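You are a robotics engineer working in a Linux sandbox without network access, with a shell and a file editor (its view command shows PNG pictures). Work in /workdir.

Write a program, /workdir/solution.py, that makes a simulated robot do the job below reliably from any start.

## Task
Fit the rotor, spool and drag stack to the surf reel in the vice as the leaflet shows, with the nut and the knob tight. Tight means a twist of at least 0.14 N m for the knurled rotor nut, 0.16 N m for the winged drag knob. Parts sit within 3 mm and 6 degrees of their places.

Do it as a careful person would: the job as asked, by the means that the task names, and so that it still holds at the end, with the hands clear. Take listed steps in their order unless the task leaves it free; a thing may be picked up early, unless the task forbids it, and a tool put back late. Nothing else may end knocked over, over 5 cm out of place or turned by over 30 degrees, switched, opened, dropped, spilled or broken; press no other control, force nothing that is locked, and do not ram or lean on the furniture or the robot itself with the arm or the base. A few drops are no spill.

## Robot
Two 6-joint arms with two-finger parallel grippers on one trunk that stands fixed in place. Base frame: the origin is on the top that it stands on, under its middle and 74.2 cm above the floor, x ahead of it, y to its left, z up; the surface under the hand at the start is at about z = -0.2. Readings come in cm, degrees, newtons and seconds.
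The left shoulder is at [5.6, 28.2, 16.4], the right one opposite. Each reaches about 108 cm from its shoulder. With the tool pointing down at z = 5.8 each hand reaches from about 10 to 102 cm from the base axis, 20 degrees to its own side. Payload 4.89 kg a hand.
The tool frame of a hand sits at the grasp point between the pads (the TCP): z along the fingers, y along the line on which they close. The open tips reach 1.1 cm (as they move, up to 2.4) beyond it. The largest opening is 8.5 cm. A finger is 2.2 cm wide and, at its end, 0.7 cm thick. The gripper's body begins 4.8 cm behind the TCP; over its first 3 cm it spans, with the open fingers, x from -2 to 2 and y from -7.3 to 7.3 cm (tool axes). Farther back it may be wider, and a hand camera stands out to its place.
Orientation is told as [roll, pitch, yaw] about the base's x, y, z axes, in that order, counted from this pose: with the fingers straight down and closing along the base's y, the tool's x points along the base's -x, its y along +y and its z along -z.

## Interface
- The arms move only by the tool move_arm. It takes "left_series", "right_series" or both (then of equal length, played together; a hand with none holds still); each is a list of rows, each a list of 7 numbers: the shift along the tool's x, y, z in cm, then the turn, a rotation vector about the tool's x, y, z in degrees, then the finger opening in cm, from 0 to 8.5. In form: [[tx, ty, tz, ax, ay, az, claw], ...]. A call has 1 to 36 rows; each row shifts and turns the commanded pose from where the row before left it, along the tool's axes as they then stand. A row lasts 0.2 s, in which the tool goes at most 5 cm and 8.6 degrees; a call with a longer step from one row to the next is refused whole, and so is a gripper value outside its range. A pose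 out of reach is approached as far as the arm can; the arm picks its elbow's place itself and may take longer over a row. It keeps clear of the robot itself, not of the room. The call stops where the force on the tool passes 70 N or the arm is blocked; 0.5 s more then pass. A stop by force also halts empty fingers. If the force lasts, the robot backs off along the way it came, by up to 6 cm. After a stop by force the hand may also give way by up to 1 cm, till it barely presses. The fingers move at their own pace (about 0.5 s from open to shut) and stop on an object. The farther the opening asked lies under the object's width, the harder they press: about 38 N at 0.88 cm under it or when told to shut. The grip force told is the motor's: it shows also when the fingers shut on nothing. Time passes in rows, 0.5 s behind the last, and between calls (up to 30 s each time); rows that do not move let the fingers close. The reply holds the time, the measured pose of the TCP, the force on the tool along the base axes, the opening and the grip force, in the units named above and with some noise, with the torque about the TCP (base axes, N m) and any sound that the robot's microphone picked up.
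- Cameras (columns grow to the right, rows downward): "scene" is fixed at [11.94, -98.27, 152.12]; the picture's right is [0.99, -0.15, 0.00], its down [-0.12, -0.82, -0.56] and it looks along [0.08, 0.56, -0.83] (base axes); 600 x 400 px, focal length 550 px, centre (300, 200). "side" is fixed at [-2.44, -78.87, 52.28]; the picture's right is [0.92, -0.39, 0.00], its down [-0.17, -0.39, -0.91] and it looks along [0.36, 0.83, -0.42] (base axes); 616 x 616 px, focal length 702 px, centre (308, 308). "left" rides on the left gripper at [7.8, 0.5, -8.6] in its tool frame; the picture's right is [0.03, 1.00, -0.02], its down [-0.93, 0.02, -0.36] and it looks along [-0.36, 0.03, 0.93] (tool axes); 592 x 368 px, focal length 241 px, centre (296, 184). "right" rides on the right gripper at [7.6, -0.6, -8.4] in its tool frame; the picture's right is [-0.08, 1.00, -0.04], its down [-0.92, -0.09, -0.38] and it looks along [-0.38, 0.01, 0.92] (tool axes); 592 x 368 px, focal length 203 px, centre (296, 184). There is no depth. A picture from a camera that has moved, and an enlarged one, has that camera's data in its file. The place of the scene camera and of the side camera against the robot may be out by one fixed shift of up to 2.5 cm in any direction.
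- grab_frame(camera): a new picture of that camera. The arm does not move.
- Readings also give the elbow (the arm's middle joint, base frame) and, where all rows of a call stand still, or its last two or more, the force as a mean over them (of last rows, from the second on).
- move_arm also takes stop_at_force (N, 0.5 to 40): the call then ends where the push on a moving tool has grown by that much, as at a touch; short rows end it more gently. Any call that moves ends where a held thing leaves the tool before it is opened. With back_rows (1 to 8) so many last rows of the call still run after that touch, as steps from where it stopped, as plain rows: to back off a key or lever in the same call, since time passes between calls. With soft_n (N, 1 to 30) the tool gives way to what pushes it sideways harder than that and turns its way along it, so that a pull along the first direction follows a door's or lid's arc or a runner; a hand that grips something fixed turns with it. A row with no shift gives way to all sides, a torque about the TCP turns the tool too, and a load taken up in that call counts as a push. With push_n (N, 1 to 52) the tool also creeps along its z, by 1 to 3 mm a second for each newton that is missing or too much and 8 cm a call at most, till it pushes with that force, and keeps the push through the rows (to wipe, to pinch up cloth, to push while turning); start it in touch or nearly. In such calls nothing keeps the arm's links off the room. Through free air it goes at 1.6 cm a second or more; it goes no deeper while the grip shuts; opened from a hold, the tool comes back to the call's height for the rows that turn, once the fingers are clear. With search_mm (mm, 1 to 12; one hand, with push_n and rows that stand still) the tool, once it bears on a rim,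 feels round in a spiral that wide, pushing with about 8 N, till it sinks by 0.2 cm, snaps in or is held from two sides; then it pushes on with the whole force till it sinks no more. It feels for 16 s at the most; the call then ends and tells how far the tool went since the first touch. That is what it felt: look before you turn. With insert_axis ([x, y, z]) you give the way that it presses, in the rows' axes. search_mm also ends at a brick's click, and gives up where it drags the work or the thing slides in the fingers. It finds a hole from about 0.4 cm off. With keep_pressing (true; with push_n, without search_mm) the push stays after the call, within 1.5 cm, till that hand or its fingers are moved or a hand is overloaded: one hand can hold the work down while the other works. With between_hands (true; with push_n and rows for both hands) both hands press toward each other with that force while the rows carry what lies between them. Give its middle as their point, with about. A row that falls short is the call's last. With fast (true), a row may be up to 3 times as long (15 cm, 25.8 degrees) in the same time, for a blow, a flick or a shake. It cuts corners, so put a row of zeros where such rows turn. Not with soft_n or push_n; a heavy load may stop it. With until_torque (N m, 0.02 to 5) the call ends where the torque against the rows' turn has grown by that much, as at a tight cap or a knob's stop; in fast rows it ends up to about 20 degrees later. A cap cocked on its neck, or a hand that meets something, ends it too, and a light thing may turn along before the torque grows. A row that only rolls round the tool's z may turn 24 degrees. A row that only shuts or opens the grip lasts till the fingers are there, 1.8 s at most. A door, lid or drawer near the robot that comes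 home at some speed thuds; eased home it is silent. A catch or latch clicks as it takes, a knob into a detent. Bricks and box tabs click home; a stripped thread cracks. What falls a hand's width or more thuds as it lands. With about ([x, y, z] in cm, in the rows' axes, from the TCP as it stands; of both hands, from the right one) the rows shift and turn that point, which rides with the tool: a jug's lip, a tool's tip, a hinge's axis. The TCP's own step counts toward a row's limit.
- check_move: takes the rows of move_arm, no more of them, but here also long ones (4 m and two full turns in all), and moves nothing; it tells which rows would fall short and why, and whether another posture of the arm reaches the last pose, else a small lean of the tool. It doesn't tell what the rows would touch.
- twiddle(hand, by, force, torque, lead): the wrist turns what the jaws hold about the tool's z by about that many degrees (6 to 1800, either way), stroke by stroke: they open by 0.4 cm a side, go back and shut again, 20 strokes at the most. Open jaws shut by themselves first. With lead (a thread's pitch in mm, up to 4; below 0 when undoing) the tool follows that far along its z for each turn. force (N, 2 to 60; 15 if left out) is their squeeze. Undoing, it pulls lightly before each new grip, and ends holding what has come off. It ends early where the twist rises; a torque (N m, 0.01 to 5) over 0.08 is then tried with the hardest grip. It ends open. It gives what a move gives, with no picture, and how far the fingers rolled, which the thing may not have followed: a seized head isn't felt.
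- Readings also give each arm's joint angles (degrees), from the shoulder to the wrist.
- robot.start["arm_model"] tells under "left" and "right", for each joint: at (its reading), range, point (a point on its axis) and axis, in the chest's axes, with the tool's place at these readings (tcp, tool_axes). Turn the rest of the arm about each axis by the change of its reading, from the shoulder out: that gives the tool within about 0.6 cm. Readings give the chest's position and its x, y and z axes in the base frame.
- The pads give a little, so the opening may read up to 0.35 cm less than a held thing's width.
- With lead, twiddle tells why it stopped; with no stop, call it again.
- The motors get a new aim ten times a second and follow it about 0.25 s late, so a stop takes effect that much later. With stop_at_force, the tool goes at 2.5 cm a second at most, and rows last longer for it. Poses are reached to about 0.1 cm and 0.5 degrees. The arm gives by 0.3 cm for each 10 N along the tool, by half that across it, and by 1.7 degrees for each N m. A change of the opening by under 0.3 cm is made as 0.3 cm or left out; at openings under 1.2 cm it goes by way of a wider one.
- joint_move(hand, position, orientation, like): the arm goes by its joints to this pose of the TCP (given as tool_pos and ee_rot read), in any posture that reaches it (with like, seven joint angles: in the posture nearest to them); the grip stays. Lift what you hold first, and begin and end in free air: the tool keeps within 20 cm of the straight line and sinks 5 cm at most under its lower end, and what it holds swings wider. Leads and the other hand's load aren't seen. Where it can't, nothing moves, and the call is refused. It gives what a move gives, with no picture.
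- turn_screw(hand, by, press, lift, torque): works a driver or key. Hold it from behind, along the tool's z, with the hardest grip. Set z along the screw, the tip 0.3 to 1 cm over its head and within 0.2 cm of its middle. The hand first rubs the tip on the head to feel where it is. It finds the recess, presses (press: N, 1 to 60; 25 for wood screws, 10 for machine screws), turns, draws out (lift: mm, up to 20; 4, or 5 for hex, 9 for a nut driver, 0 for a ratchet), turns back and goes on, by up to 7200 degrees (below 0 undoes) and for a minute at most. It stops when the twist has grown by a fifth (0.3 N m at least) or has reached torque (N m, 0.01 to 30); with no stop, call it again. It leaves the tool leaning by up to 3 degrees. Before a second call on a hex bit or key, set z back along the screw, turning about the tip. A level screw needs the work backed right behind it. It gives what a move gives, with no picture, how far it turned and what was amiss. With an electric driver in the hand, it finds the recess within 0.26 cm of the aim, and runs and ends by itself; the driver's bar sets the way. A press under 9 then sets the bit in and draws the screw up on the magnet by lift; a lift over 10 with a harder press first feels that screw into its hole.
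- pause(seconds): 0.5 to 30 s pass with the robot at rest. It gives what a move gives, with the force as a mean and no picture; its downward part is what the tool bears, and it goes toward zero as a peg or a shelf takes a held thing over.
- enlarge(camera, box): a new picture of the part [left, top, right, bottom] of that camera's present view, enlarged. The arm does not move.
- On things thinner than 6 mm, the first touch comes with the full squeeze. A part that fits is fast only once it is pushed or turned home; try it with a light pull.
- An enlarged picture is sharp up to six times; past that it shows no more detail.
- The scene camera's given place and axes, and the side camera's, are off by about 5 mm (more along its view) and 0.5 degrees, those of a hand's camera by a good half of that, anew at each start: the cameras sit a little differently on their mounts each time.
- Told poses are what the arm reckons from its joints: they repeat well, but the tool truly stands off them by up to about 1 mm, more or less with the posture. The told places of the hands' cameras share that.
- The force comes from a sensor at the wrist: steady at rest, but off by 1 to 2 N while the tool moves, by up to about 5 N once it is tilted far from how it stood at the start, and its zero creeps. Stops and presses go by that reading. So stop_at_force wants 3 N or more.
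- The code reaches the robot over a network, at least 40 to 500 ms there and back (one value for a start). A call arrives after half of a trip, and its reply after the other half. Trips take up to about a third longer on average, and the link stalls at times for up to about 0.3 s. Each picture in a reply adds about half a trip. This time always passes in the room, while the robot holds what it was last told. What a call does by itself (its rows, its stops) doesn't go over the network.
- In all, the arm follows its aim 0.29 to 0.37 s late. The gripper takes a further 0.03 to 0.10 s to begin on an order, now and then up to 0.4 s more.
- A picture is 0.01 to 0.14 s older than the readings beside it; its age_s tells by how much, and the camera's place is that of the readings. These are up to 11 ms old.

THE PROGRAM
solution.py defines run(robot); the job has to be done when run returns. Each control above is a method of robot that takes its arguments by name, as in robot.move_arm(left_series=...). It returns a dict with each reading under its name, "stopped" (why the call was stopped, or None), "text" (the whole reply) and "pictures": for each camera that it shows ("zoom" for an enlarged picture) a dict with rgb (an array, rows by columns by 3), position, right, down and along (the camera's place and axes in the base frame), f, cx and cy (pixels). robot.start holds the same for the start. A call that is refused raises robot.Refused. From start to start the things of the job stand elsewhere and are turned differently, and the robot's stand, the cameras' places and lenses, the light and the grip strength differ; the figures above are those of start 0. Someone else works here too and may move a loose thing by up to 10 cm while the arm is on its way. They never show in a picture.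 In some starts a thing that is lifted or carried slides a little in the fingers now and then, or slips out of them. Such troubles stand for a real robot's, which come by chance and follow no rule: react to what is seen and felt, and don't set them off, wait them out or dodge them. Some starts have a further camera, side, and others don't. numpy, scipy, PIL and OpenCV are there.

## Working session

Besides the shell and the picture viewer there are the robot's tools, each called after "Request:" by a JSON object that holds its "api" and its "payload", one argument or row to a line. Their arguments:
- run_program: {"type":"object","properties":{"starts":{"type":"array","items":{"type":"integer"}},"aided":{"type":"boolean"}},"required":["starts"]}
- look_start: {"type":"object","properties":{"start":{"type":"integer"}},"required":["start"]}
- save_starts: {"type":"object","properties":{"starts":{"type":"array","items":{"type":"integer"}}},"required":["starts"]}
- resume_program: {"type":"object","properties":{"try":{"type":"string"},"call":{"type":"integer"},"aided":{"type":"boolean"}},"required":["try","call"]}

Start 0 reads:
clock: 0.0
left_tool_pos: [48.97, 27.43, 37.77]
left_ee_rot: [0.0, 0.0, 0.1]
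left_force: [0.0, 0.0, 0.0]
left_moment: [0.0, 0.0, 0.0]
left_grip_width: 8.53
left_grasp_force: 0.0
left_joint angles: [1.5, -7.7, 0.0, 92.7, 85.0, 90.0, 1.6]
left_elbow: [0.3, 41.48, 58.51]
right_tool_pos: [52.46, -19.94, 37.58]
right_ee_rot: [0.0, 0.0, 0.0]
right_force: [0.0, 0.0, 0.0]
right_moment: [0.0, 0.0, 0.0]
right_grip_width: 8.53
right_grasp_force: 0.0
right_joint angles: [10.3, 0.8, 0.0, 85.0, 85.8, 90.0, 10.3]
right_elbow: [6.39, -41.19, 58.9]
chest position: [0.01, -0.01, 16.39]
chest axes: [[1.0, 0.0, 0.0], [0.0, 1.0, 0.0], [0.0, 0.0, 1.0]]
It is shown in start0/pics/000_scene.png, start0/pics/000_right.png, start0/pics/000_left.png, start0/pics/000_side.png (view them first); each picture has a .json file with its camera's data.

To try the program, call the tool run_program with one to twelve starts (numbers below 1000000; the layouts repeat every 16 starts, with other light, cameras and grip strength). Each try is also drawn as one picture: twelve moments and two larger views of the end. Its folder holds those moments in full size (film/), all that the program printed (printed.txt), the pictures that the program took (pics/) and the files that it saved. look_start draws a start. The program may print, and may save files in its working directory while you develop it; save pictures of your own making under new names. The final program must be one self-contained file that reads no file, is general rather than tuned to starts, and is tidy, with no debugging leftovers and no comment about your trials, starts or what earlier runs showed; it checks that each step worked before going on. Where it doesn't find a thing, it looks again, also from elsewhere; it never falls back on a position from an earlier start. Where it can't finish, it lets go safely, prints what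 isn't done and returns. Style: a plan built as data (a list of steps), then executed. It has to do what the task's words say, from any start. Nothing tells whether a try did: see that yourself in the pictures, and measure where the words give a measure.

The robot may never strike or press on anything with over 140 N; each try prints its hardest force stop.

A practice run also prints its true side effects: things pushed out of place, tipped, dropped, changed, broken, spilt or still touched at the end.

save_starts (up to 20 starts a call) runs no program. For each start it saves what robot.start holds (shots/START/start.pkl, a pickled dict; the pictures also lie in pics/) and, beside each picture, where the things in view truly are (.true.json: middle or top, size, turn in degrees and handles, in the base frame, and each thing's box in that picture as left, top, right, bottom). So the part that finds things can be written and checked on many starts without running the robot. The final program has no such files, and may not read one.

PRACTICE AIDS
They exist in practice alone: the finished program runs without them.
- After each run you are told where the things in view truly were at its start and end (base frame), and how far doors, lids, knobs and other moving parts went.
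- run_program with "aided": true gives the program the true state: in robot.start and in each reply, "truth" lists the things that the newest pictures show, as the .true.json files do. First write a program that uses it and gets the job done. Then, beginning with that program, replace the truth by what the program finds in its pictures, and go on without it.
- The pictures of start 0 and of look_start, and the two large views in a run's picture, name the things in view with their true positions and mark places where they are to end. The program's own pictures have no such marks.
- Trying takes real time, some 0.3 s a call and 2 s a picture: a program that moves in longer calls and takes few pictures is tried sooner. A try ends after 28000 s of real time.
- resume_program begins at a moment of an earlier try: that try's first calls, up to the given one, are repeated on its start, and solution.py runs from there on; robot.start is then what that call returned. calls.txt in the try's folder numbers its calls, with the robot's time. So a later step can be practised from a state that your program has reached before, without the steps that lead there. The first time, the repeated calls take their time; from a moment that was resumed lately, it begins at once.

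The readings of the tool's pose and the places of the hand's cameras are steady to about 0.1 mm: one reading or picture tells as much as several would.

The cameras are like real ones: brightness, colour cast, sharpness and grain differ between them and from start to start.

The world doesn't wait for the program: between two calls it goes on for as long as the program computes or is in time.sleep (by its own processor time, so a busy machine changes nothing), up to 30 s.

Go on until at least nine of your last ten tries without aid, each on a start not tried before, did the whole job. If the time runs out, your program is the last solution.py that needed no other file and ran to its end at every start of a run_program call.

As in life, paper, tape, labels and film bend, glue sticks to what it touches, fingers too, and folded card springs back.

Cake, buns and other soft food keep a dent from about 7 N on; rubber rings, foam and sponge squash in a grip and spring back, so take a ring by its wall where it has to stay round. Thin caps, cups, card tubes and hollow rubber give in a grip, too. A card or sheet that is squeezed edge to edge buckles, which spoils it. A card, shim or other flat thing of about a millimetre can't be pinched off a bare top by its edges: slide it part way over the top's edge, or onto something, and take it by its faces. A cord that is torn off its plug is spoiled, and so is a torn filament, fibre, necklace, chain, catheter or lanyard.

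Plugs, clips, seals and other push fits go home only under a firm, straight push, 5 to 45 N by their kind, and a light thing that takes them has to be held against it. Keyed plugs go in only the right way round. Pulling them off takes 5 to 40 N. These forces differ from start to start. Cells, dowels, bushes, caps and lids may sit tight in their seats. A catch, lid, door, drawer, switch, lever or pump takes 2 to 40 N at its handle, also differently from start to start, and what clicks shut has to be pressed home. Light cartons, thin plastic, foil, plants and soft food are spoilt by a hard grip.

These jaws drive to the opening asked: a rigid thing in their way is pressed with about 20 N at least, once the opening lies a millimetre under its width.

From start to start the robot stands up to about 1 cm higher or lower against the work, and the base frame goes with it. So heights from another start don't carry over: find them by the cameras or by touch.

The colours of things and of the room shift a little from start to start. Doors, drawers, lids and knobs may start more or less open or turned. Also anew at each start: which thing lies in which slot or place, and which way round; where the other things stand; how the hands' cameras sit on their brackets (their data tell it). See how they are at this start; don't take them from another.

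```bash
cd /workdir && ls -laR . | head -50 && cat start0/pics/*.json; nproc; free -g; python3 -c "import sys, cv2, scipy, numpy; print(sys.version, cv2.__version__, scipy.__version__, numpy.__version__)"
```

```text
.:
total 16
drwxr-xr-x  4 agent agent 4096 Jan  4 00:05 .
drwxr-xr-x 22 root  root  4096 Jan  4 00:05 ..
drwxr-xr-x  2 agent agent 4096 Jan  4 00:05 pics
drwxr-xr-x  3 agent agent 4096 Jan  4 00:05 start0

./pics:
total 8
drwxr-xr-x 2 agent agent 4096 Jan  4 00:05 .
drwxr-xr-x 4 agent agent 4096 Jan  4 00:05 ..

./start0:
total 12
drwxr-xr-x 3 agent agent 4096 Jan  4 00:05 .
drwxr-xr-x 4 agent agent 4096 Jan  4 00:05 ..
drwxr-xr-x 2 agent agent 4096 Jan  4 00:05 pics

./start0/pics:
total 1512
drwxr-xr-x 2 agent agent   4096 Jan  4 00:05 .
drwxr-xr-x 3 agent agent   4096 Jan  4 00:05 ..
-rw-r--r-- 1 agent agent    194 Jan  1  1970 000_left.json
-rw-r--r-- 1 agent agent 272786 Jan  1  1970 000_left.png
-rw-r--r-- 1 agent agent    195 Jan  1  1970 000_right.json
-rw-r--r-- 1 agent agent 344399 Jan  1  1970 000_right.png
-rw-r--r-- 1 agent agent    195 Jan  1  1970 000_scene.json
-rw-r--r-- 1 agent agent 382864 Jan  1  1970 000_scene.png
-rw-r--r-- 1 agent agent    196 Jan  1  1970 000_side.json
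-rw-r--r-- 1 agent agent 515811 Jan  1  1970 000_side.png
{"position": [41.11, 27.91, 46.31], "right": [-0.034, 0.9992, 0.0198], "down": [0.9312, 0.0245, 0.3637], "along": [0.3629, 0.0309, -0.9313], "f": 241.0, "cx": 296.0, "cy": 184.0, "age_s": 0.036}{"position": [44.91, -20.39, 45.94], "right": [0.077, 0.9962, 0.0417], "down": [0.9203, -0.0871, 0.3812], "along": [0.3834, 0.0091, -0.9235], "f": 202.7, "cx": 296.0, "cy": 184.0, "age_s": 0.039}{"position": [11.94, -98.27, 152.12], "right": [0.989, -0.1478, 0.0], "down": [-0.122, -0.8168, -0.5639], "along": [0.0833, 0.5577, -0.8259], "f": 549.5, "cx": 300.0, "cy": 200.0, "age_s": 0.048}{"position": [-2.44, -78.87, 52.28], "right": [0.9194, -0.3934, 0.0], "down": [-0.1663, -0.3885, -0.9063], "along": [0.3566, 0.8332, -0.4226], "f": 702.3, "cx": 308.0, "cy": 308.0, "age_s": 0.056}2
               total        used        free      shared  buff/cache   available
Mem:               3           0           3           0           0           3
Swap:              0           0           0
3.13.15 (main, Aug  5 2026, 12:25:43) [GCC 15.3.0] 4.12.0 1.16.1 2.3.5
```

View /workdir/start0/pics/000_scene.png

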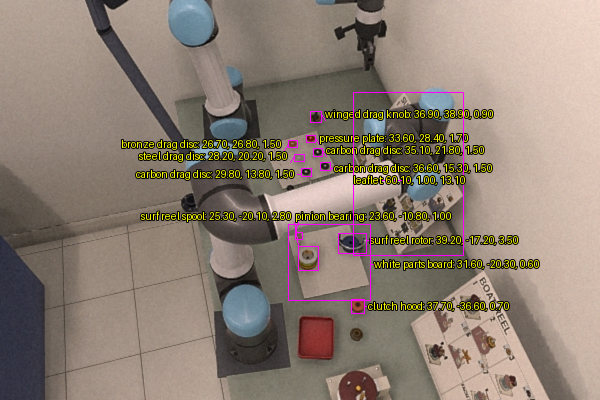

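View /workdir/start0/pics/000_right.png

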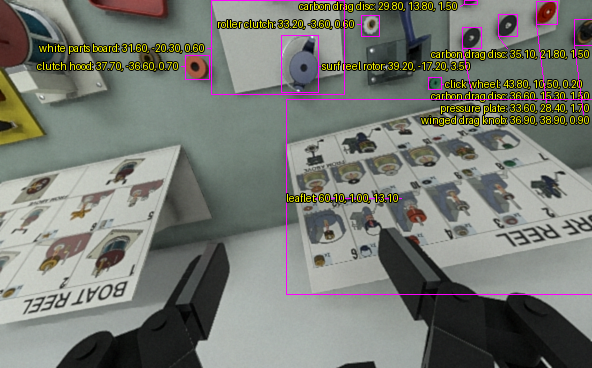

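View /workdir/start0/pics/000_left.png

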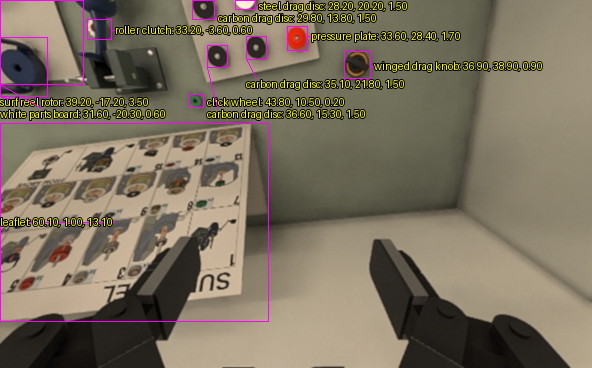

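View /workdir/start0/pics/000_side.png

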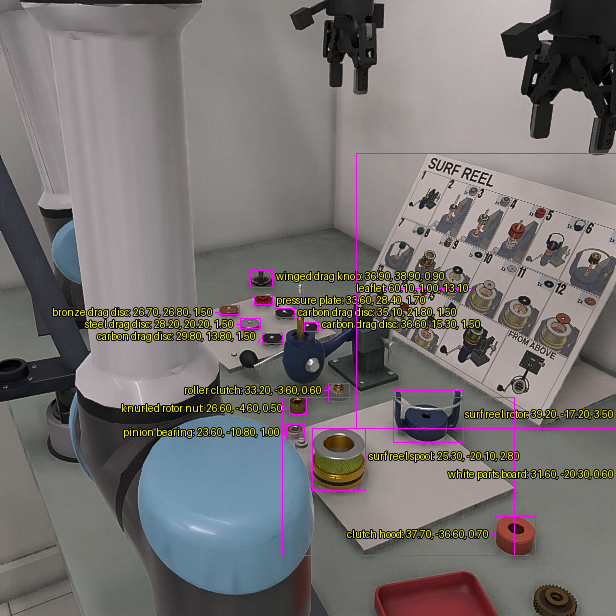

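Request:
{"api": "save_starts", "payload": {
  "starts": [0,1,2,3,4,5,6,7,8,9,10,11,12,13,14,15]
}}

```text
shots/0: start.pkl, pics/000_scene.true.json, pics/000_right.true.json, pics/000_left.true.json, pics/000_side.true.json
shots/1: start.pkl, pics/000_scene.true.json, pics/000_right.true.json, pics/000_left.true.json, pics/000_side.true.json
shots/2: start.pkl, pics/000_scene.true.json, pics/000_right.true.json, pics/000_left.true.json, pics/000_side.true.json
shots/3: start.pkl, pics/000_scene.true.json, pics/000_right.true.json, pics/000_left.true.json, pics/000_side.true.json
shots/4: start.pkl, pics/000_scene.true.json, pics/000_right.true.json, pics/000_left.true.json, pics/000_side.true.json
shots/5: start.pkl, pics/000_scene.true.json, pics/000_right.true.json, pics/000_left.true.json, pics/000_side.true.json
shots/6: start.pkl, pics/000_scene.true.json, pics/000_right.true.json, pics/000_left.true.json, pics/000_side.true.json
shots/7: start.pkl, pics/000_scene.true.json, pics/000_right.true.json, pics/000_left.true.json, pics/000_side.true.json
shots/8: start.pkl, pics/000_scene.true.json, pics/000_right.true.json, pics/000_left.true.json, pics/000_side.true.json
shots/9: start.pkl, pics/000_scene.true.json, pics/000_right.true.json, pics/000_left.true.json, pics/000_side.true.json
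shots/10: start.pkl, pics/000_scene.true.json, pics/000_right.true.json, pics/000_left.true.json, pics/000_side.true.json
shots/11: start.pkl, pics/000_scene.true.json, pics/000_right.true.json, pics/000_left.true.json, pics/000_side.true.json
shots/12: start.pkl, pics/000_scene.true.json, pics/000_right.true.json, pics/000_left.true.json, pics/000_side.true.json
shots/13: start.pkl, pics/000_scene.true.json, pics/000_right.true.json, pics/000_left.true.json, pics/000_side.true.json
shots/14: start.pkl, pics/000_scene.true.json, pics/000_right.true.json, pics/000_left.true.json, pics/000_side.true.json
shots/15: start.pkl, pics/000_scene.true.json, pics/000_right.true.json, pics/000_left.true.json, pics/000_side.true.json
```

```bash
cd /workdir && ls shots/0 shots/0/pics; cat shots/0/pics/000_side.true.json; echo; cat shots/0/pics/000_scene.true.json; python3 -c "
import pickle
s=pickle.load(open('shots/0/start.pkl','rb'))
for k,v in s.items():
    if k!='pictures': print(k, v)
print({k:list(v.keys()) for k,v in s['pictures'].items()})
"
```

```text
shots/0:
pics
start.pkl

shots/0/pics:
000_left.json
000_left.png
000_left.true.json
000_right.json
000_right.png
000_right.true.json
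000_scene.json
000_scene.png
000_scene.true.json
000_side.json
000_side.png
000_side.true.json
{"time_s": 0.0, "things": [{"name": "pinion bearing", "centre": [23.6, -10.8, 1.0], "size": [2.2, 2.2, 0.8], "yaw": -33.0, "tilt": 0, "foot_top_z": [0.6, 1.4], "box": [286, 424, 304, 439]}, {"name": "roller clutch", "centre": [33.2, -3.6, 0.6], "size": [2.8, 2.8, 1.6], "yaw": -152.0, "tilt": 0, "foot_top_z": [-0.2, 1.4], "box": [328, 383, 349, 401]}, {"name": "clutch hood", "centre": [37.7, -36.6, 0.7], "size": [3.8, 3.8, 1.9], "yaw": -1.0, "tilt": 0, "foot_top_z": [-0.2, 1.7], "box": [495, 516, 535, 555]}, {"name": "surf reel rotor", "centre": [39.2, -17.2, 3.5], "size": [8.7, 6.9, 5.8], "yaw": 160.0, "tilt": 0, "foot_top_z": [0.6, 6.4], "box": [393, 390, 463, 442]}, {"name": "click wheel", "centre": [43.8, 10.5, 0.2], "size": [2.2, 2.2, 0.8], "yaw": 13.0, "tilt": 0, "foot_top_z": [-0.2, 0.6]}, {"name": "surf reel spool", "centre": [25.3, -20.1, 2.8], "size": [6.1, 6.1, 4.4], "yaw": -43.0, "tilt": 0, "foot_top_z": [0.6, 4.9], "box": [312, 428, 365, 490]}, {"name": "carbon drag disc", "centre": [29.8, 13.8, 1.5], "size": [3.3, 3.3, 0.2], "yaw": -92.0, "tilt": 0, "foot_top_z": [1.4, 1.6], "box": [262, 333, 282, 343]}, {"name": "steel drag disc", "centre": [28.2, 20.2, 1.5], "size": [3.3, 3.3, 0.2], "yaw": 109.0, "tilt": 0, "foot_top_z": [1.4, 1.6], "box": [240, 318, 260, 328]}, {"name": "carbon drag disc", "centre": [35.1, 21.8, 1.5], "size": [3.3, 3.3, 0.2], "yaw": -87.0, "tilt": 0, "foot_top_z": [1.4, 1.6], "box": [275, 308, 294, 317]}, {"name": "bronze drag disc", "centre": [26.7, 26.8, 1.5], "size": [3.3, 3.3, 0.2], "yaw": 98.0, "tilt": 0, "foot_top_z": [1.4, 1.6], "box": [219, 305, 239, 314]}, {"name": "carbon drag disc", "centre": [36.6, 15.3, 1.5], "size": [3.3, 3.3, 0.2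], "yaw": 118.0, "tilt": 0, "foot_top_z": [1.4, 1.6], "box": [304, 322, 318, 331]}, {"name": "pressure plate", "centre": [33.6, 28.4, 1.7], "size": [3.3, 3.3, 0.6], "yaw": -63.0, "tilt": 0, "foot_top_z": [1.4, 2.0], "box": [254, 295, 272, 304]}, {"name": "knurled rotor nut", "centre": [26.6, -4.6, 0.5], "size": [2.2, 2.2, 1.4], "yaw": 18.0, "tilt": 0, "foot_top_z": [-0.2, 1.2], "box": [289, 397, 306, 414]}, {"name": "winged drag knob", "centre": [36.9, 38.9, 0.9], "size": [4.2, 4.2, 2.3], "yaw": -111.0, "tilt": 0, "foot_top_z": [-0.2, 2.1], "box": [250, 270, 272, 287]}, {"name": "leaflet", "centre": [60.1, 1.0, 13.1], "size": [42.0, 19.3, 26.5], "yaw": -81.0, "tilt": 0, "foot_top_z": [-0.2, 26.3], "box": [356, 153, 616, 428]}, {"name": "white parts board", "centre": [31.6, -20.3, 0.6], "size": [22.0, 20.3, 1.6], "yaw": -85.0, "tilt": 0, "foot_top_z": [-0.2, 1.4], "box": [282, 397, 514, 555]}]}
{"time_s": 0.0, "things": [{"name": "pinion bearing", "centre": [23.6, -10.8, 1.0], "size": [2.2, 2.2, 0.8], "yaw": -33.0, "tilt": 0, "foot_top_z": [0.6, 1.4], "box": [295, 232, 302, 239]}, {"name": "roller clutch", "centre": [33.2, -3.6, 0.6], "size": [2.8, 2.8, 1.6], "yaw": -152.0, "tilt": 0, "foot_top_z": [-0.2, 1.4]}, {"name": "clutch hood", "centre": [37.7, -36.6, 0.7], "size": [3.8, 3.8, 1.9], "yaw": -1.0, "tilt": 0, "foot_top_z": [-0.2, 1.7], "box": [351, 299, 364, 313]}, {"name": "surf reel rotor", "centre": [39.2, -17.2, 3.5], "size": [8.7, 6.9, 5.8], "yaw": 160.0, "tilt": 0, "foot_top_z": [0.6, 6.4], "box": [338, 233, 366, 253]}, {"name": "click wheel", "centre": [43.8, 10.5, 0.2], "size": [2.2, 2.2, 0.8], "yaw": 13.0, "tilt": 0, "foot_top_z": [-0.2, 0.6]}, {"name": "surf reel spool", "centre": [25.3, -20.1, 2.8], "size": [6.1, 6.1, 4.4], "yaw": -43.0, "tilt": 0, "foot_top_z":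 [0.6, 4.9], "box": [298, 246, 318, 270]}, {"name": "carbon drag disc", "centre": [29.8, 13.8, 1.5], "size": [3.3, 3.3, 0.2], "yaw": -92.0, "tilt": 0, "foot_top_z": [1.4, 1.6], "box": [301, 168, 311, 176]}, {"name": "steel drag disc", "centre": [28.2, 20.2, 1.5], "size": [3.3, 3.3, 0.2], "yaw": 109.0, "tilt": 0, "foot_top_z": [1.4, 1.6], "box": [294, 154, 304, 161]}, {"name": "carbon drag disc", "centre": [35.1, 21.8, 1.5], "size": [3.3, 3.3, 0.2], "yaw": -87.0, "tilt": 0, "foot_top_z": [1.4, 1.6], "box": [313, 148, 322, 156]}, {"name": "bronze drag disc", "centre": [26.7, 26.8, 1.5], "size": [3.3, 3.3, 0.2], "yaw": 98.0, "tilt": 0, "foot_top_z": [1.4, 1.6], "box": [288, 140, 297, 147]}, {"name": "carbon drag disc", "centre": [36.6, 15.3, 1.5], "size": [3.3, 3.3, 0.2], "yaw": 118.0, "tilt": 0, "foot_top_z": [1.4, 1.6], "box": [320, 162, 330, 170]}, {"name": "pressure plate", "centre": [33.6, 28.4, 1.7], "size": [3.3, 3.3, 0.6], "yaw": -63.0, "tilt": 0, "foot_top_z": [1.4, 2.0], "box": [306, 135, 315, 142]}, {"name": "knurled rotor nut", "centre": [26.6, -4.6, 0.5], "size": [2.2, 2.2, 1.4], "yaw": 18.0, "tilt": 0, "foot_top_z": [-0.2, 1.2]}, {"name": "winged drag knob", "centre": [36.9, 38.9, 0.9], "size": [4.2, 4.2, 2.3], "yaw": -111.0, "tilt": 0, "foot_top_z": [-0.2, 2.1], "box": [310, 111, 321, 122]}, {"name": "leaflet", "centre": [60.1, 1.0, 13.1], "size": [42.0, 19.3, 26.5], "yaw": -81.0, "tilt": 0, "foot_top_z": [-0.2, 26.3], "box": [353, 92, 463, 255]}, {"name": "white parts board", "centre": [31.6, -20.3, 0.6], "size": [22.0, 20.3, 1.6], "yaw": -85.0, "tilt": 0, "foot_top_z": [-0.2, 1.4], "box": [288, 224, 370, 300]}]}stopped None
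text clock: 0.0
left_tool_pos: [48.97, 27.43, 37.77]
left_ee_rot: [0.0, 0.0, 0.1]
left_force: [0.0, 0.0, 0.0]
left_moment: [0.0, 0.0, 0.0]
left_grip_width: 8.53
left_grasp_force: 0.0
left_joint angles: [1.5, -7.7, 0.0, 92.7, 85.0, 90.0, 1.6]
left_elbow: [0.3, 41.48, 58.51]
right_tool_pos: [52.46, -19.94, 37.58]
right_ee_rot: [0.0, 0.0, 0.0]
right_force: [0.0, 0.0, 0.0]
right_moment: [0.0, 0.0, 0.0]
right_grip_width: 8.53
right_grasp_force: 0.0
right_joint angles: [10.3, 0.8, 0.0, 85.0, 85.8, 90.0, 10.3]
right_elbow: [6.39, -41.19, 58.9]
chest position: [0.01, -0.01, 16.39]
chest axes: [[1.0, 0.0, 0.0], [0.0, 1.0, 0.0], [0.0, 0.0, 1.0]]
clock 0.0
left_tool_pos [48.97, 27.43, 37.77]
left_ee_rot [0.0, 0.0, 0.1]
left_force [0.0, 0.0, 0.0]
left_moment [0.0, 0.0, 0.0]
left_grip_width 8.53
left_grasp_force 0.0
left_joint angles [1.5, -7.7, 0.0, 92.7, 85.0, 90.0, 1.6]
left_elbow [0.3, 41.48, 58.51]
right_tool_pos [52.46, -19.94, 37.58]
right_ee_rot [0.0, 0.0, 0.0]
right_force [0.0, 0.0, 0.0]
right_moment [0.0, 0.0, 0.0]
right_grip_width 8.53
right_grasp_force 0.0
right_joint angles [10.3, 0.8, 0.0, 85.0, 85.8, 90.0, 10.3]
right_elbow [6.39, -41.19, 58.9]
chest position [0.01, -0.01, 16.39]
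chest axes [[1.0, 0.0, 0.0], [0.0, 1.0, 0.0], [0.0, 0.0, 1.0]]
arm_model {'left': {'at': [1.51, -7.74, 0.0, 92.66, 84.96, 89.95, 1.59], 'range': [[-170.0, 170.0], [-95.0, 112.0], [0.0, 0.0], [2.0, 164.0], [-66.0, 273.0], [-170.0, 170.0], [-175.0, 175.0]], 'point': [[6.0, 42.0, 0.0], [5.64, 28.2, 0.0], [5.64, 28.2, 0.0], [0.26, 41.45, 42.12], [39.3, 40.42, 45.58], [38.96, 27.73, 45.58], [48.96, 27.45, 35.59]], 'axis': [[0.0, 0.0, -1.0], [0.0264, 0.9997, 0.0], [0.0, 0.0, 0.0], [0.0264, 0.9997, 0.0], [-0.0264, -0.9997, 0.0], [0.9997, -0.0264, 0.0007], [-0.0007, 0.0009, 1.0]], 'slides': [False, False, False, False, False, False, False], 'tcp': [48.97, 27.44, 21.39], 'tool_axes': [[-1.0, -0.0014, -0.0007], [-0.0013, 1.0, -0.0009], [0.0007, -0.0009, -1.0]]}, 'right': {'at': [10.3, 0.75, 0.0, 85.01, 85.79, 90.0, 10.27], 'range': [[-170.0, 170.0], [-95.0, 112.0], [0.0, 0.0], [2.0, 164.0], [-66.0, 273.0], [-170.0, 170.0], [-175.0, 175.0]], 'point': [[6.0, -42.0, 0.0], [3.53, -28.42, 0.0], [3.53, -28.42, 0.0], [6.42, -41.21, 42.5], [44.89, -34.22, 45.39], [42.61, -21.73, 45.39], [52.46, -19.94, 35.4]], 'axis': [[0.0, 0.0, 1.0], [-0.1788, 0.9839, 0.0], [0.0, 0.0, 0.0], [-0.1788, 0.9839, 0.0], [0.1788, -0.9839, 0.0], [-0.9839, -0.1788, -0.0005], [0.0005, 0.0001, -1.0]], 'slides': [False, False, False, False, False, False, False], 'tcp': [52.46, -19.93, 21.2], 'tool_axes': [[-1.0, -0.0005, -0.0005], [-0.0005, 1.0, 0.0001], [0.0005, 0.0001, -1.0]]}}
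{'scene': ['position', 'right', 'down', 'along', 'f', 'cx', 'cy', 'age_s', 'rgb'], 'right': ['position', 'right', 'down', 'along', 'f', 'cx', 'cy', 'age_s', 'rgb'], 'left': ['position', 'right', 'down', 'along', 'f', 'cx', 'cy', 'age_s', 'rgb'], 'side': ['position', 'right', 'down', 'along', 'f', 'cx', 'cy', 'age_s', 'rgb']}
```

```bash
cd /workdir && cat > tru.py <<'E'
import json,glob,sys,pickle
def truth(s):
    out={}
    for f in sorted(glob.glob(f'shots/{s}/pics/*.true.json')):
        for t in json.load(open(f))['things']:
            out[(t['name'],tuple(t['centre']))]=t
    return list(out.values())
if __name__=='__main__':
  for s in sys.argv[1:]:
    st=pickle.load(open(f'shots/{s}/start.pkl','rb'))
    print('==',s,st['left_tool_pos'],st['right_tool_pos'],st['chest position'],[(k,v['f']) for k,v in st['pictures'].items()])
    for t in sorted(truth(s),key=lambda t:t['name']):
        print('  ',t['name'],t['centre'],t['size'],t['yaw'],t['tilt'],t['foot_top_z'], {k:v for k,v in t.items() if k not in ('name','centre','size','yaw','tilt','foot_top_z','box')} or '')
E
python3 tru.py 1 2 3 4
python3 -c "
from PIL import Image
W=Image.new('RGB',(616*3,616*2))
for i in range(6):
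    W.paste(Image.open(f'shots/{i}/pics/000_side.png').resize((616,616)),(616*(i%3),616*(i//3)))
W.save('m.png')
"
```

```text
== 1 [52.03, 32.01, 34.79] [46.08, -11.39, 38.42] [0.0, 0.01, 16.4] [('scene', 539.8), ('right', 228.4), ('left', 216.3), ('side', 846.2)]
   bronze drag disc [34.7, 23.1, 1.0] [3.3, 3.3, 0.2] 114.0 0 [0.9, 1.0] 
   carbon drag disc [36.6, 16.6, 1.0] [3.3, 3.3, 0.2] 124.0 0 [0.9, 1.0] 
   carbon drag disc [43.3, 18.6, 1.0] [3.3, 3.3, 0.2] -77.0 0 [0.9, 1.0] 
   carbon drag disc [32.7, 29.5, 1.0] [3.3, 3.3, 0.2] -50.0 0 [0.9, 1.0] 
   click wheel [13.4, -7.9, -0.3] [2.2, 2.2, 0.8] 175.0 0 [-0.7, 0.1] 
   clutch hood [35.4, -7.0, 0.8] [3.8, 3.8, 1.9] -9.0 18 [-0.9, 2.4] 
   knurled rotor nut [49.5, -6.9, 0.0] [2.2, 2.2, 1.4] -120.0 0 [-0.7, 0.7] 
   leaflet [62.0, -0.8, 12.5] [42.0, 19.3, 26.5] -84.0 0 [-0.7, 25.8] 
   pinion bearing [28.6, -11.8, 0.5] [2.2, 2.2, 0.8] 169.0 0 [0.1, 0.9] 
   pressure plate [39.4, 31.5, 1.2] [3.3, 3.3, 0.6] 94.0 0 [0.9, 1.5] 
   roller clutch [23.0, -36.3, 0.1] [2.8, 2.8, 1.6] 136.0 0 [-0.7, 0.9] 
   steel drag disc [41.3, 25.1, 1.0] [3.3, 3.3, 0.2] 79.0 0 [0.9, 1.0] 
   surf reel rotor [23.7, 3.4, 2.2] [8.7, 6.9, 5.8] -34.0 0 [-0.7, 5.1] 
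   surf reel spool [46.2, -25.3, 2.3] [6.1, 6.1, 4.4] -121.0 0 [0.1, 4.4] 
   white parts board [35.0, 23.2, 0.3] [20.0, 20.3, 2.0] -73.0 0 [-0.7, 1.2] 
   winged drag knob [6.5, 21.1, 0.4] [4.2, 4.2, 2.3] 138.0 0 [-0.7, 1.6] 
== 2 [48.57, 36.01, 31.09] [46.06, -11.67, 40.81] [-0.01, -0.01, 16.4] [('scene', 549.5), ('right', 209.2), ('left', 244.8), ('side', 846.2)]
   bronze drag disc [32.1, 29.9, 1.0] [3.3, 3.3, 0.2] -94.0 0 [0.9, 1.1] 
   carbon drag disc [32.7, 16.5, 1.0] [3.3, 3.3, 0.2] 96.0 0 [0.9, 1.1] 
   carbon drag disc [32.4, 23.2, 1.0] [3.3, 3.3, 0.2] -100.0 0 [0.9, 1.1] 
   carbon drag disc [39.7, 16.7, 1.0] [3.3, 3.3, 0.2] 88.0 0 [0.9, 1.1] 
   click wheel [21.7, 4.0, -0.3] [2.2, 2.2, 0.8] 96.0 0 [-0.7, 0.1] 
   clutch hood [29.1, -25.6, 1.1] [3.8, 3.8, 1.9] 103.0 0 [0.1, 2.0] 
   knurled rotor nut [13.1, -7.1, 0.0] [2.2, 2.2, 1.4] 125.0 0 [-0.7, 0.7] 
   leaflet [57.2, 9.9, 12.6] [42.0, 19.3, 26.5] -90.0 0 [-0.7, 25.9] 
   pinion bearing [25.8, -5.8, 0.5] [2.2, 2.2, 0.8] 103.0 0 [0.1, 0.9] 
   pressure plate [39.2, 30.1, 1.2] [3.3, 3.3, 0.6] 109.0 0 [0.9, 1.5] 
   roller clutch [24.9, 9.6, 0.1] [2.8, 2.8, 1.6] 35.0 0 [-0.7, 0.9] 
   steel drag disc [39.4, 23.4, 1.0] [3.3, 3.3, 0.2] 93.0 0 [0.9, 1.1] 
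   surf reel rotor [40.7, -8.0, 3.1] [8.7, 6.9, 5.8] -22.0 0 [0.1, 6.0] 
   surf reel spool [7.9, -24.7, 1.5] [6.1, 6.1, 4.4] -102.0 0 [-0.7, 3.7] 
   white parts board [32.8, 23.2, 0.3] [20.0, 20.3, 2.0] -88.0 0 [-0.7, 1.3] 
   winged drag knob [31.7, 44.0, 0.5] [4.2, 4.2, 2.3] 141.0 0 [-0.7, 1.6] 
== 3 [51.75, 21.57, 40.72] [57.47, -22.48, 37.85] [-0.02, 0.0, 16.39] [('scene', 549.5), ('right', 211.2), ('left', 208.7), ('side', 815.3)]
   bronze drag disc [31.0, 27.6, 1.2] [3.3, 3.3, 0.2] 82.0 0 [1.2, 1.3] 
   carbon drag disc [32.1, 14.3, 1.2] [3.3, 3.3, 0.2] -72.0 0 [1.2, 1.3] 
   carbon drag disc [38.5, 21.5, 1.2] [3.3, 3.3, 0.2] -97.0 0 [1.2, 1.3] 
   carbon drag disc [39.2, 14.8, 1.2] [3.3, 3.3, 0.2] 99.0 0 [1.2, 1.3] 
   click wheel [47.9, 35.0, 0.0] [2.2, 2.2, 0.8] 94.0 0 [-0.4, 0.4] 
   clutch hood [30.5, -35.4, 0.5] [3.8, 3.8, 1.9] -11.0 0 [-0.4, 1.4] 
   leaflet [60.6, -8.5, 12.8] [42.0, 19.3, 26.5] -80.0 0 [-0.4, 26.1] 
   pinion bearing [25.9, -11.1, 1.2] [2.2, 2.2, 0.8] -91.0 0 [0.8, 1.6] 
   pressure plate [38.0, 28.2, 1.5] [3.3, 3.3, 0.6] 86.0 0 [1.2, 1.8] 
   roller clutch [40.3, -39.0, 0.4] [2.8, 2.8, 1.6] -4.0 0 [-0.4, 1.1] 
   steel drag disc [31.6, 20.8, 1.2] [3.3, 3.3, 0.2] 86.0 0 [1.2, 1.3] 
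   surf reel rotor [15.0, -20.9, 2.5] [8.7, 6.9, 5.8] 0.0 0 [-0.4, 5.4] 
   surf reel spool [18.8, -1.8, 1.7] [6.1, 6.1, 4.4] 171.0 0 [-0.4, 3.9] 
   winged drag knob [57.3, 24.6, 0.7] [4.2, 4.2, 2.3] -77.0 0 [-0.4, 1.9] 
== 4 [52.44, 19.96, 34.83] [53.09, -18.0, 39.28] [0.02, 0.02, 16.4] [('scene', 528.9), ('right', 218.2), ('left', 209.8), ('side', 633.5)]
   bronze drag disc [24.2, 21.3, 1.4] [3.3, 3.3, 0.2] -93.0 0 [1.3, 1.5] 
   carbon drag disc [24.0, 14.6, 1.4] [3.3, 3.3, 0.2] 74.0 0 [1.3, 1.5] 
   carbon drag disc [31.2, 21.1, 1.4] [3.3, 3.3, 0.2] -91.0 0 [1.3, 1.5] 
   carbon drag disc [31.0, 14.3, 1.4] [3.3, 3.3, 0.2] 85.0 0 [1.3, 1.5] 
   click wheel [45.3, 0.2, 0.1] [2.2, 2.2, 0.8] 178.0 0 [-0.3, 0.5] 
   clutch hood [47.2, -26.9, 0.6] [3.8, 3.8, 1.9] 70.0 0 [-0.3, 1.6] 
   knurled rotor nut [44.8, 5.8, 0.4] [2.2, 2.2, 1.4] -128.0 0 [-0.3, 1.1] 
   leaflet [59.6, 2.8, 13.0] [42.0, 19.3, 26.5] -92.0 0 [-0.3, 26.2] 
   pinion bearing [25.7, -15.7, 0.9] [2.2, 2.2, 0.8] 153.0 0 [0.5, 1.3] 
   pressure plate [31.4, 27.9, 1.6] [3.3, 3.3, 0.6] -82.0 0 [1.3, 1.9] 
   roller clutch [15.1, -2.7, 0.5] [2.8, 2.8, 1.6] -168.0 0 [-0.3, 1.3] 
   steel drag disc [24.4, 27.9, 1.4] [3.3, 3.3, 0.2] 81.0 0 [1.3, 1.5] 
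   surf reel rotor [43.7, -15.7, 2.9] [8.7, 6.9, 5.8] -74.0 11 [-0.7, 6.5] 
   surf reel spool [30.3, -33.8, 2.7] [6.1, 6.1, 4.4] 97.0 0 [0.5, 4.9] 
   white parts board [24.5, 21.3, 0.7] [20.0, 20.3, 2.0] -92.0 0 [-0.3, 1.7] 
   winged drag knob [21.9, 0.7, 0.9] [4.2, 4.2, 2.3] 31.0 0 [-0.3, 2.0] 
```

View /workdir/m.png

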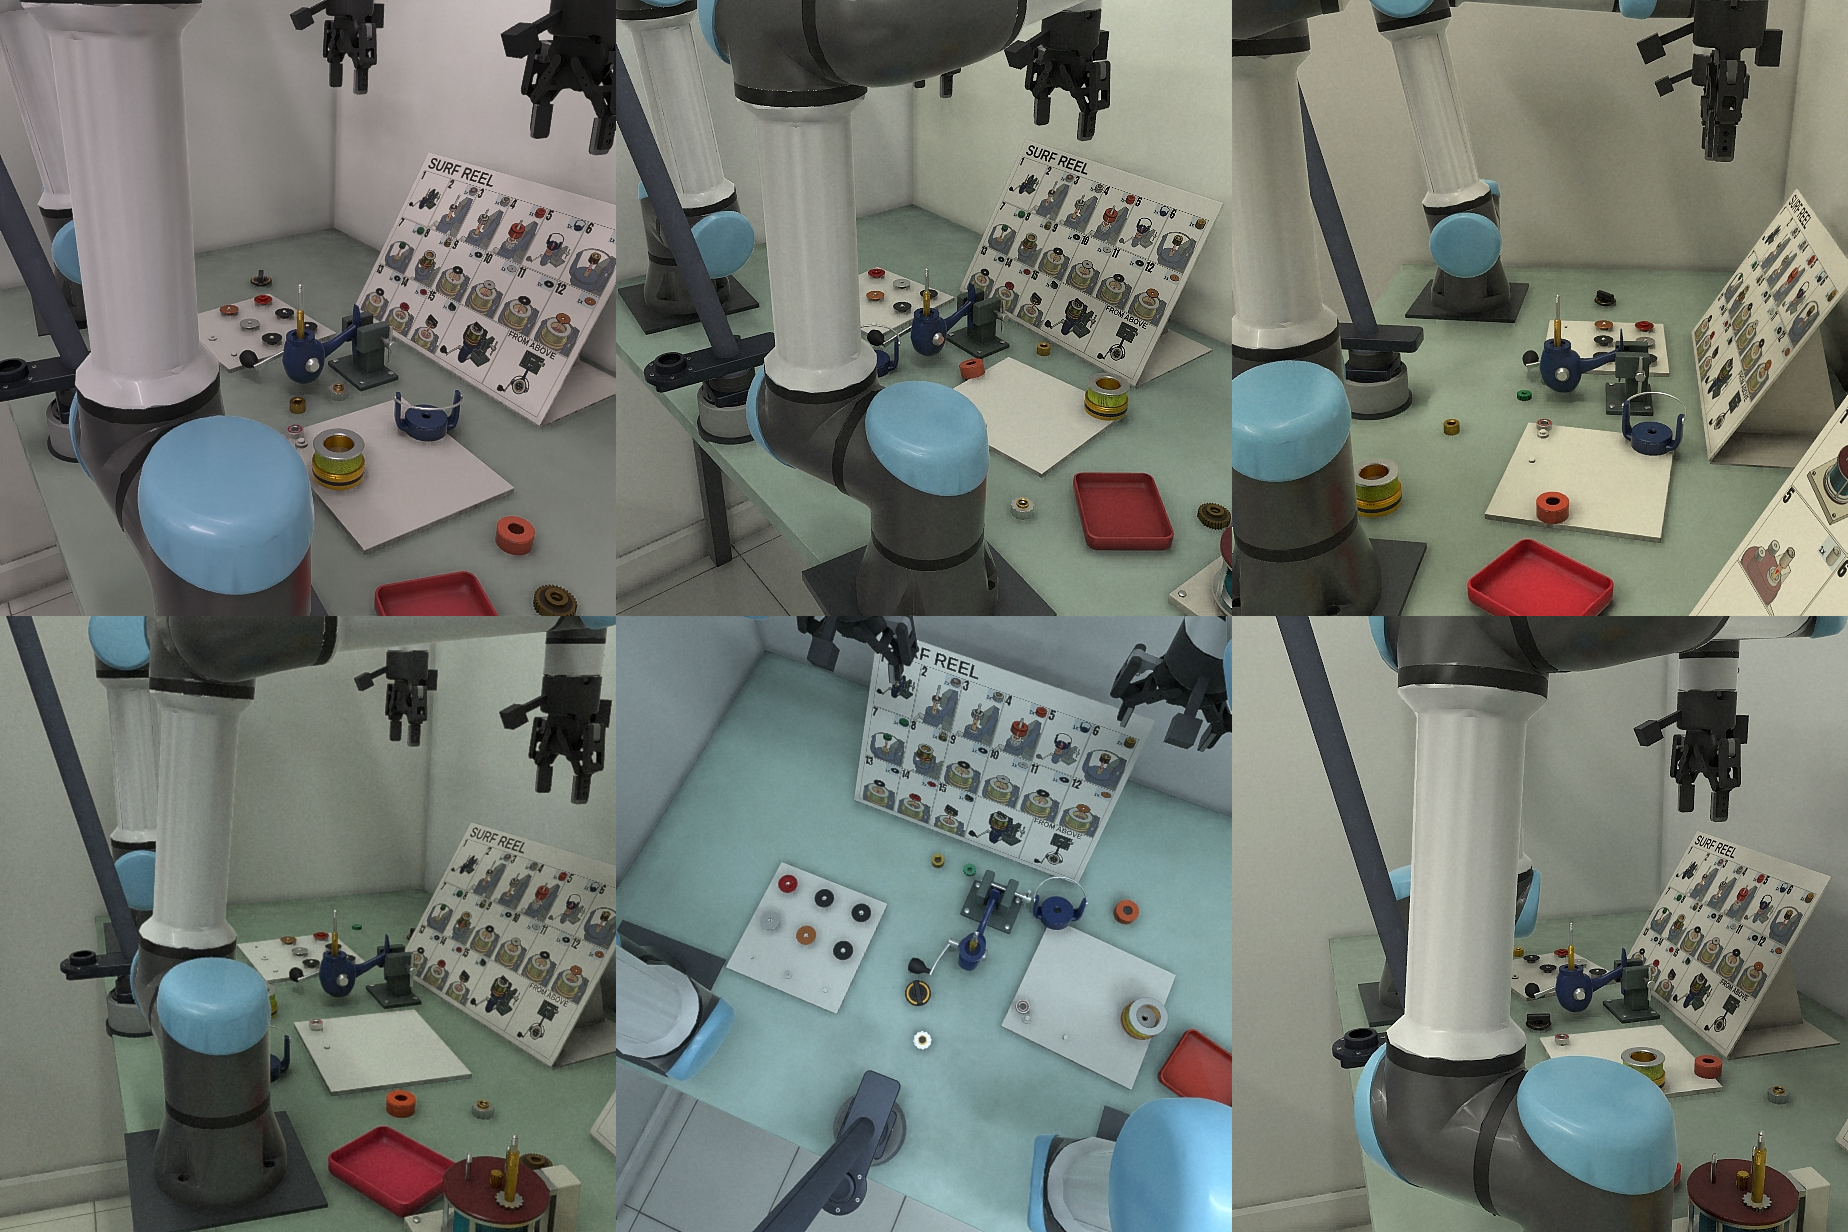

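```bash
cd /workdir && cat > tab.py <<'E'
from tru import truth
import collections,pickle
D=collections.defaultdict(list)
for s in range(16):
    for t in truth(s):
        D[t['name']].append((s,t))
for n in ['pinion bearing','roller clutch','clutch hood','surf reel rotor','knurled rotor nut','click wheel','surf reel spool','winged drag knob','pressure plate','steel drag disc','leaflet','white parts board']:
    print(n)
    print('  ','; '.join(f"{s}:{t['centre'][0]:.0f},{t['centre'][1]:.0f},{t['foot_top_z'][0]}"+(f" y{t['yaw']:.0f}" if n in('leaflet','white parts board','steel drag disc','pressure plate','surf reel rotor') else '')+(f" T{t['tilt']}" if t['tilt'] else '') for s,t in D[n]))
print(list(D))
for s in range(16):
    st=pickle.load(open(f'shots/{s}/start.pkl','rb'))
    print(s,st['left_tool_pos'],st['right_tool_pos'],st['left_ee_rot'],[(k,v['f'],v['rgb'].shape[:2]) for k,v in st['pictures'].items() if k in('left','right')], st['pictures']['side']['position'])
E
python3 tab.py
```

```text
pinion bearing
   0:24,-11,0.6; 1:29,-12,0.1; 2:26,-6,0.1; 3:26,-11,0.8; 4:26,-16,0.5; 5:23,15,0.4; 6:27,-20,1.0; 7:17,-10,0.8; 8:34,-6,0.5; 9:70,16,1.1; 10:23,-13,0.4; 11:28,-8,-0.1; 12:16,-20,0.5; 13:24,-10,0.3; 14:20,-10,0.7; 15:22,-7,0.5
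roller clutch
   0:33,-4,-0.2; 1:23,-36,-0.7; 2:25,10,-0.7; 3:40,-39,-0.4; 4:15,-3,-0.3; 5:44,-9,-0.8; 6:15,-28,-0.2; 7:23,-28,0.4; 8:14,-1,-0.3; 9:52,17,-0.1; 10:22,1,-0.4; 11:30,-36,-0.9; 12:14,7,-0.3; 13:46,-4,-1.2 T25; 14:13,-9,-0.1; 15:44,-16,-0.3
clutch hood
   0:38,-37,-0.2; 1:35,-7,-0.9 T18; 2:29,-26,0.1; 3:30,-35,-0.4; 4:47,-27,-0.3; 5:39,-1,0.0; 6:24,-2,-0.2; 7:22,-23,0.4; 8:39,-7,0.5; 9:78,3,-0.1; 10:7,-15,-0.4; 11:12,-9,-0.9; 12:27,-17,0.5; 13:30,-27,-0.1; 14:42,-14,-0.1; 15:34,-26,0.5
surf reel rotor
   0:39,-17,0.6 y160; 1:24,3,-0.7 y-34; 2:41,-8,0.1 y-22; 3:15,-21,-0.4 y0; 4:44,-16,-0.7 y-74 T11; 5:9,21,-0.8 y60; 6:40,-13,0.3 y110 T3; 7:35,-18,-0.8 y36 T11; 8:17,-19,-0.3 y-152; 9:84,27,0.7 y-85; 10:10,13,-0.4 y-131; 11:19,0,-0.9 y-28; 12:34,-12,0.5 y26; 13:44,-18,-1.4 y-113 T11; 14:3,-20,-0.1 y-83; 15:26,-24,0.5 y54
knurled rotor nut
   0:27,-5,-0.2; 1:50,-7,-0.7; 2:13,-7,-0.7; 4:45,6,-0.3; 5:29,61,-0.8; 6:25,33,-0.2; 7:23,9,0.4; 8:24,0,-0.3; 9:57,4,-0.1; 10:15,1,-0.4; 11:19,18,-0.9; 12:24,16,0.5; 13:50,17,-0.9; 14:16,5,-0.1; 15:44,-10,-0.3
click wheel
   0:44,10,-0.2; 1:13,-8,-0.7; 2:22,4,-0.7; 3:48,35,-0.4; 4:45,0,-0.3; 5:15,31,-0.8; 6:35,8,-0.2; 7:11,2,-0.4; 8:36,7,-0.5 T32; 9:46,27,-0.1; 10:36,13,-0.4; 11:8,-2,-0.9; 12:40,35,-0.3; 13:34,12,-0.9; 14:29,25,0.7; 15:18,-2,-0.3
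surf reel spool
   0:25,-20,0.6; 1:46,-25,0.1; 2:8,-25,-0.7; 3:19,-2,-0.4; 4:30,-34,0.5; 5:28,-2,0.0; 6:48,-23,-0.4 T9; 7:23,-16,0.4; 8:29,-27,-0.5 T10; 9:92,32,-0.1; 10:42,-20,0.4; 11:38,-28,-0.1; 12:23,-12,0.5; 13:6,-15,-0.9; 14:40,-25,-0.4 T13; 15:10,-25,-0.3
winged drag knob
   0:37,39,-0.2; 1:6,21,-0.7; 2:32,44,-0.7; 3:57,25,-0.4; 4:22,1,-0.3; 5:22,24,-0.8; 6:9,20,-0.2; 7:3,10,-0.4; 8:22,41,-0.3; 9:26,1,-0.1; 10:12,24,-0.4; 11:43,35,-0.9; 12:6,11,-0.3; 13:48,10,-0.9; 14:24,2,-0.1; 15:3,23,-0.3
pressure plate
   0:34,28,1.4 y-63; 1:39,32,0.9 y94; 2:39,30,0.9 y109; 3:38,28,1.2 y86; 4:31,28,1.3 y-82; 5:36,55,0.8 y106; 6:30,27,1.4 y112; 7:36,26,1.2 y-90; 8:36,28,1.3 y-110; 9:28,38,1.5 y168; 10:34,37,1.2 y89; 11:39,26,0.7 y78; 12:38,25,1.3 y70; 13:40,33,0.7 y-79; 14:42,29,1.5 y-70; 15:36,26,1.3 y-84
steel drag disc
   0:28,20,1.4 y109; 1:41,25,0.9 y79; 2:39,23,0.9 y93; 3:32,21,1.2 y86; 4:24,28,1.3 y81; 5:38,48,0.8 y96; 6:31,21,1.4 y-66; 7:29,25,1.2 y89; 8:30,20,1.3 y-62; 9:41,35,1.5 y161; 10:28,22,1.2 y80; 11:32,26,0.7 y88; 12:36,12,1.3 y-117; 13:34,33,0.7 y-74; 14:42,22,1.5 y-74; 15:31,18,1.3 y-78
leaflet
   0:60,1,-0.2 y-81; 1:62,-1,-0.7 y-84; 2:57,10,-0.7 y-90; 3:61,-8,-0.4 y-80; 4:60,3,-0.3 y-92; 5:54,24,-0.8 y-91; 6:57,7,-0.2 y-83; 7:55,-2,-0.4 y-82; 8:60,4,-0.3 y-77; 9:57,57,-0.1 y-8; 10:57,9,-0.4 y-85; 11:57,-6,-0.9 y-94; 12:56,8,-0.3 y-80; 13:62,0,-0.9 y-97; 14:57,2,-0.1 y-93; 15:58,-6,-0.3 y-94
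white parts board
   0:32,-20,-0.2 y-85; 1:35,23,-0.7 y-73; 2:33,23,-0.7 y-88; 4:24,21,-0.3 y-92; 5:29,6,-0.8 y-94; 6:36,-26,-0.2 y-73; 8:39,-16,-0.3 y-93; 9:33,30,-0.1 y-14; 10:33,-16,-0.4 y-74; 11:32,-18,-0.9 y-102; 12:30,20,-0.3 y-99; 13:34,26,-0.9 y-88; 14:36,22,-0.1 y-85; 15:31,18,-0.3 y-72
['pinion bearing', 'roller clutch', 'clutch hood', 'surf reel rotor', 'click wheel', 'surf reel spool', 'carbon drag disc', 'steel drag disc', 'bronze drag disc', 'pressure plate', 'knurled rotor nut', 'winged drag knob', 'leaflet', 'white parts board']
0 [48.97, 27.43, 37.77] [52.46, -19.94, 37.58] [0.0, 0.0, 0.1] [('right', 202.7, (368, 592)), ('left', 241.0, (368, 592))] [ -2.44 -78.87  52.28]
1 [52.03, 32.01, 34.79] [46.08, -11.39, 38.42] [0.0, 0.0, -0.1] [('right', 228.4, (368, 592)), ('left', 216.3, (368, 592))] [ -29.18 -100.24   68.11]
2 [48.57, 36.01, 31.09] [46.06, -11.67, 40.81] [0.0, 0.0, -0.1] [('right', 209.2, (368, 592)), ('left', 244.8, (368, 592))] [  36.98 -106.28   58.23]
3 [51.75, 21.57, 40.72] [57.47, -22.48, 37.85] [0.0, 0.0, 0.0] [('right', 211.2, (368, 592)), ('left', 208.7, (368, 592))] [  -4.5  -120.43   55.63]
4 [52.44, 19.96, 34.83] [53.09, -18.0, 39.28] [0.0, 0.0, 0.0] [('right', 218.2, (368, 592)), ('left', 209.8, (368, 592))] [  3.72  -8.13 100.81]
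5 [30.83, 78.21, 40.08] [38.61, 3.96, 36.24] [0.0, 0.0, 0.0] [('right', 232.8, (368, 592)), ('left', 204.1, (368, 592))] [-14.52 -94.3   51.29]
6 [48.54, 28.07, 33.44] [54.42, -13.55, 33.8] [0.0, 0.0, 0.1] [('right', 228.1, (368, 592)), ('left', 208.2, (368, 592))] [  55.48 -107.29   62.68]
7 [50.5, 24.43, 40.53] [54.02, -15.13, 37.56] [0.0, -0.1, 0.0] [('right', 237.4, (368, 592)), ('left', 203.0, (368, 592))] [ -18.12 -105.56   66.01]
8 [52.05, 20.93, 38.1] [52.99, -18.42, 38.54] [0.0, 0.1, 0.2] [('right', 195.1, (368, 592)), ('left', 198.9, (368, 592))] [  4.05 -71.4   55.86]
9 [33.98, 28.37, 5.6] [37.08, -29.01, 12.93] [-1.8, 22.3, 0.1] [('right', 216.8, (368, 592)), ('left', 246.2, (368, 592))] [187.92 -88.84  67.34]
10 [44.21, 48.6, 33.33] [38.33, 6.32, 33.62] [0.0, 0.0, 0.0] [('right', 213.0, (368, 592)), ('left', 210.7, (368, 592))] [   2.64 -106.64   66.38]
11 [54.19, 35.97, 40.63] [46.23, -10.78, 37.93] [0.0, 0.0, 0.0] [('right', 223.9, (368, 592)), ('left', 233.1, (368, 592))] [ -3.55   8.45 109.75]
12 [46.72, 31.16, 34.15] [46.74, -8.24, 40.39] [0.0, 0.0, -0.1] [('right', 232.5, (368, 592)), ('left', 196.6, (368, 592))] [  55.49 -101.33   56.03]
13 [47.6, 29.69, 33.66] [52.54, -19.6, 31.9] [0.1, 0.0, -0.1] [('right', 221.1, (368, 592)), ('left', 229.3, (368, 592))] [ 13.65  10.66 100.16]
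14 [51.59, 21.99, 34.07] [53.89, -15.64, 31.84] [0.0, 0.1, 0.0] [('right', 196.6, (368, 592)), ('left', 234.5, (368, 592))] [ -4.34   9.87 106.53]
15 [44.69, 16.22, 41.37] [51.77, -30.87, 35.21] [-0.1, 0.1, 0.4] [('right', 194.6, (368, 592)), ('left', 209.8, (368, 592))] [ 6.69 26.   99.78]
```

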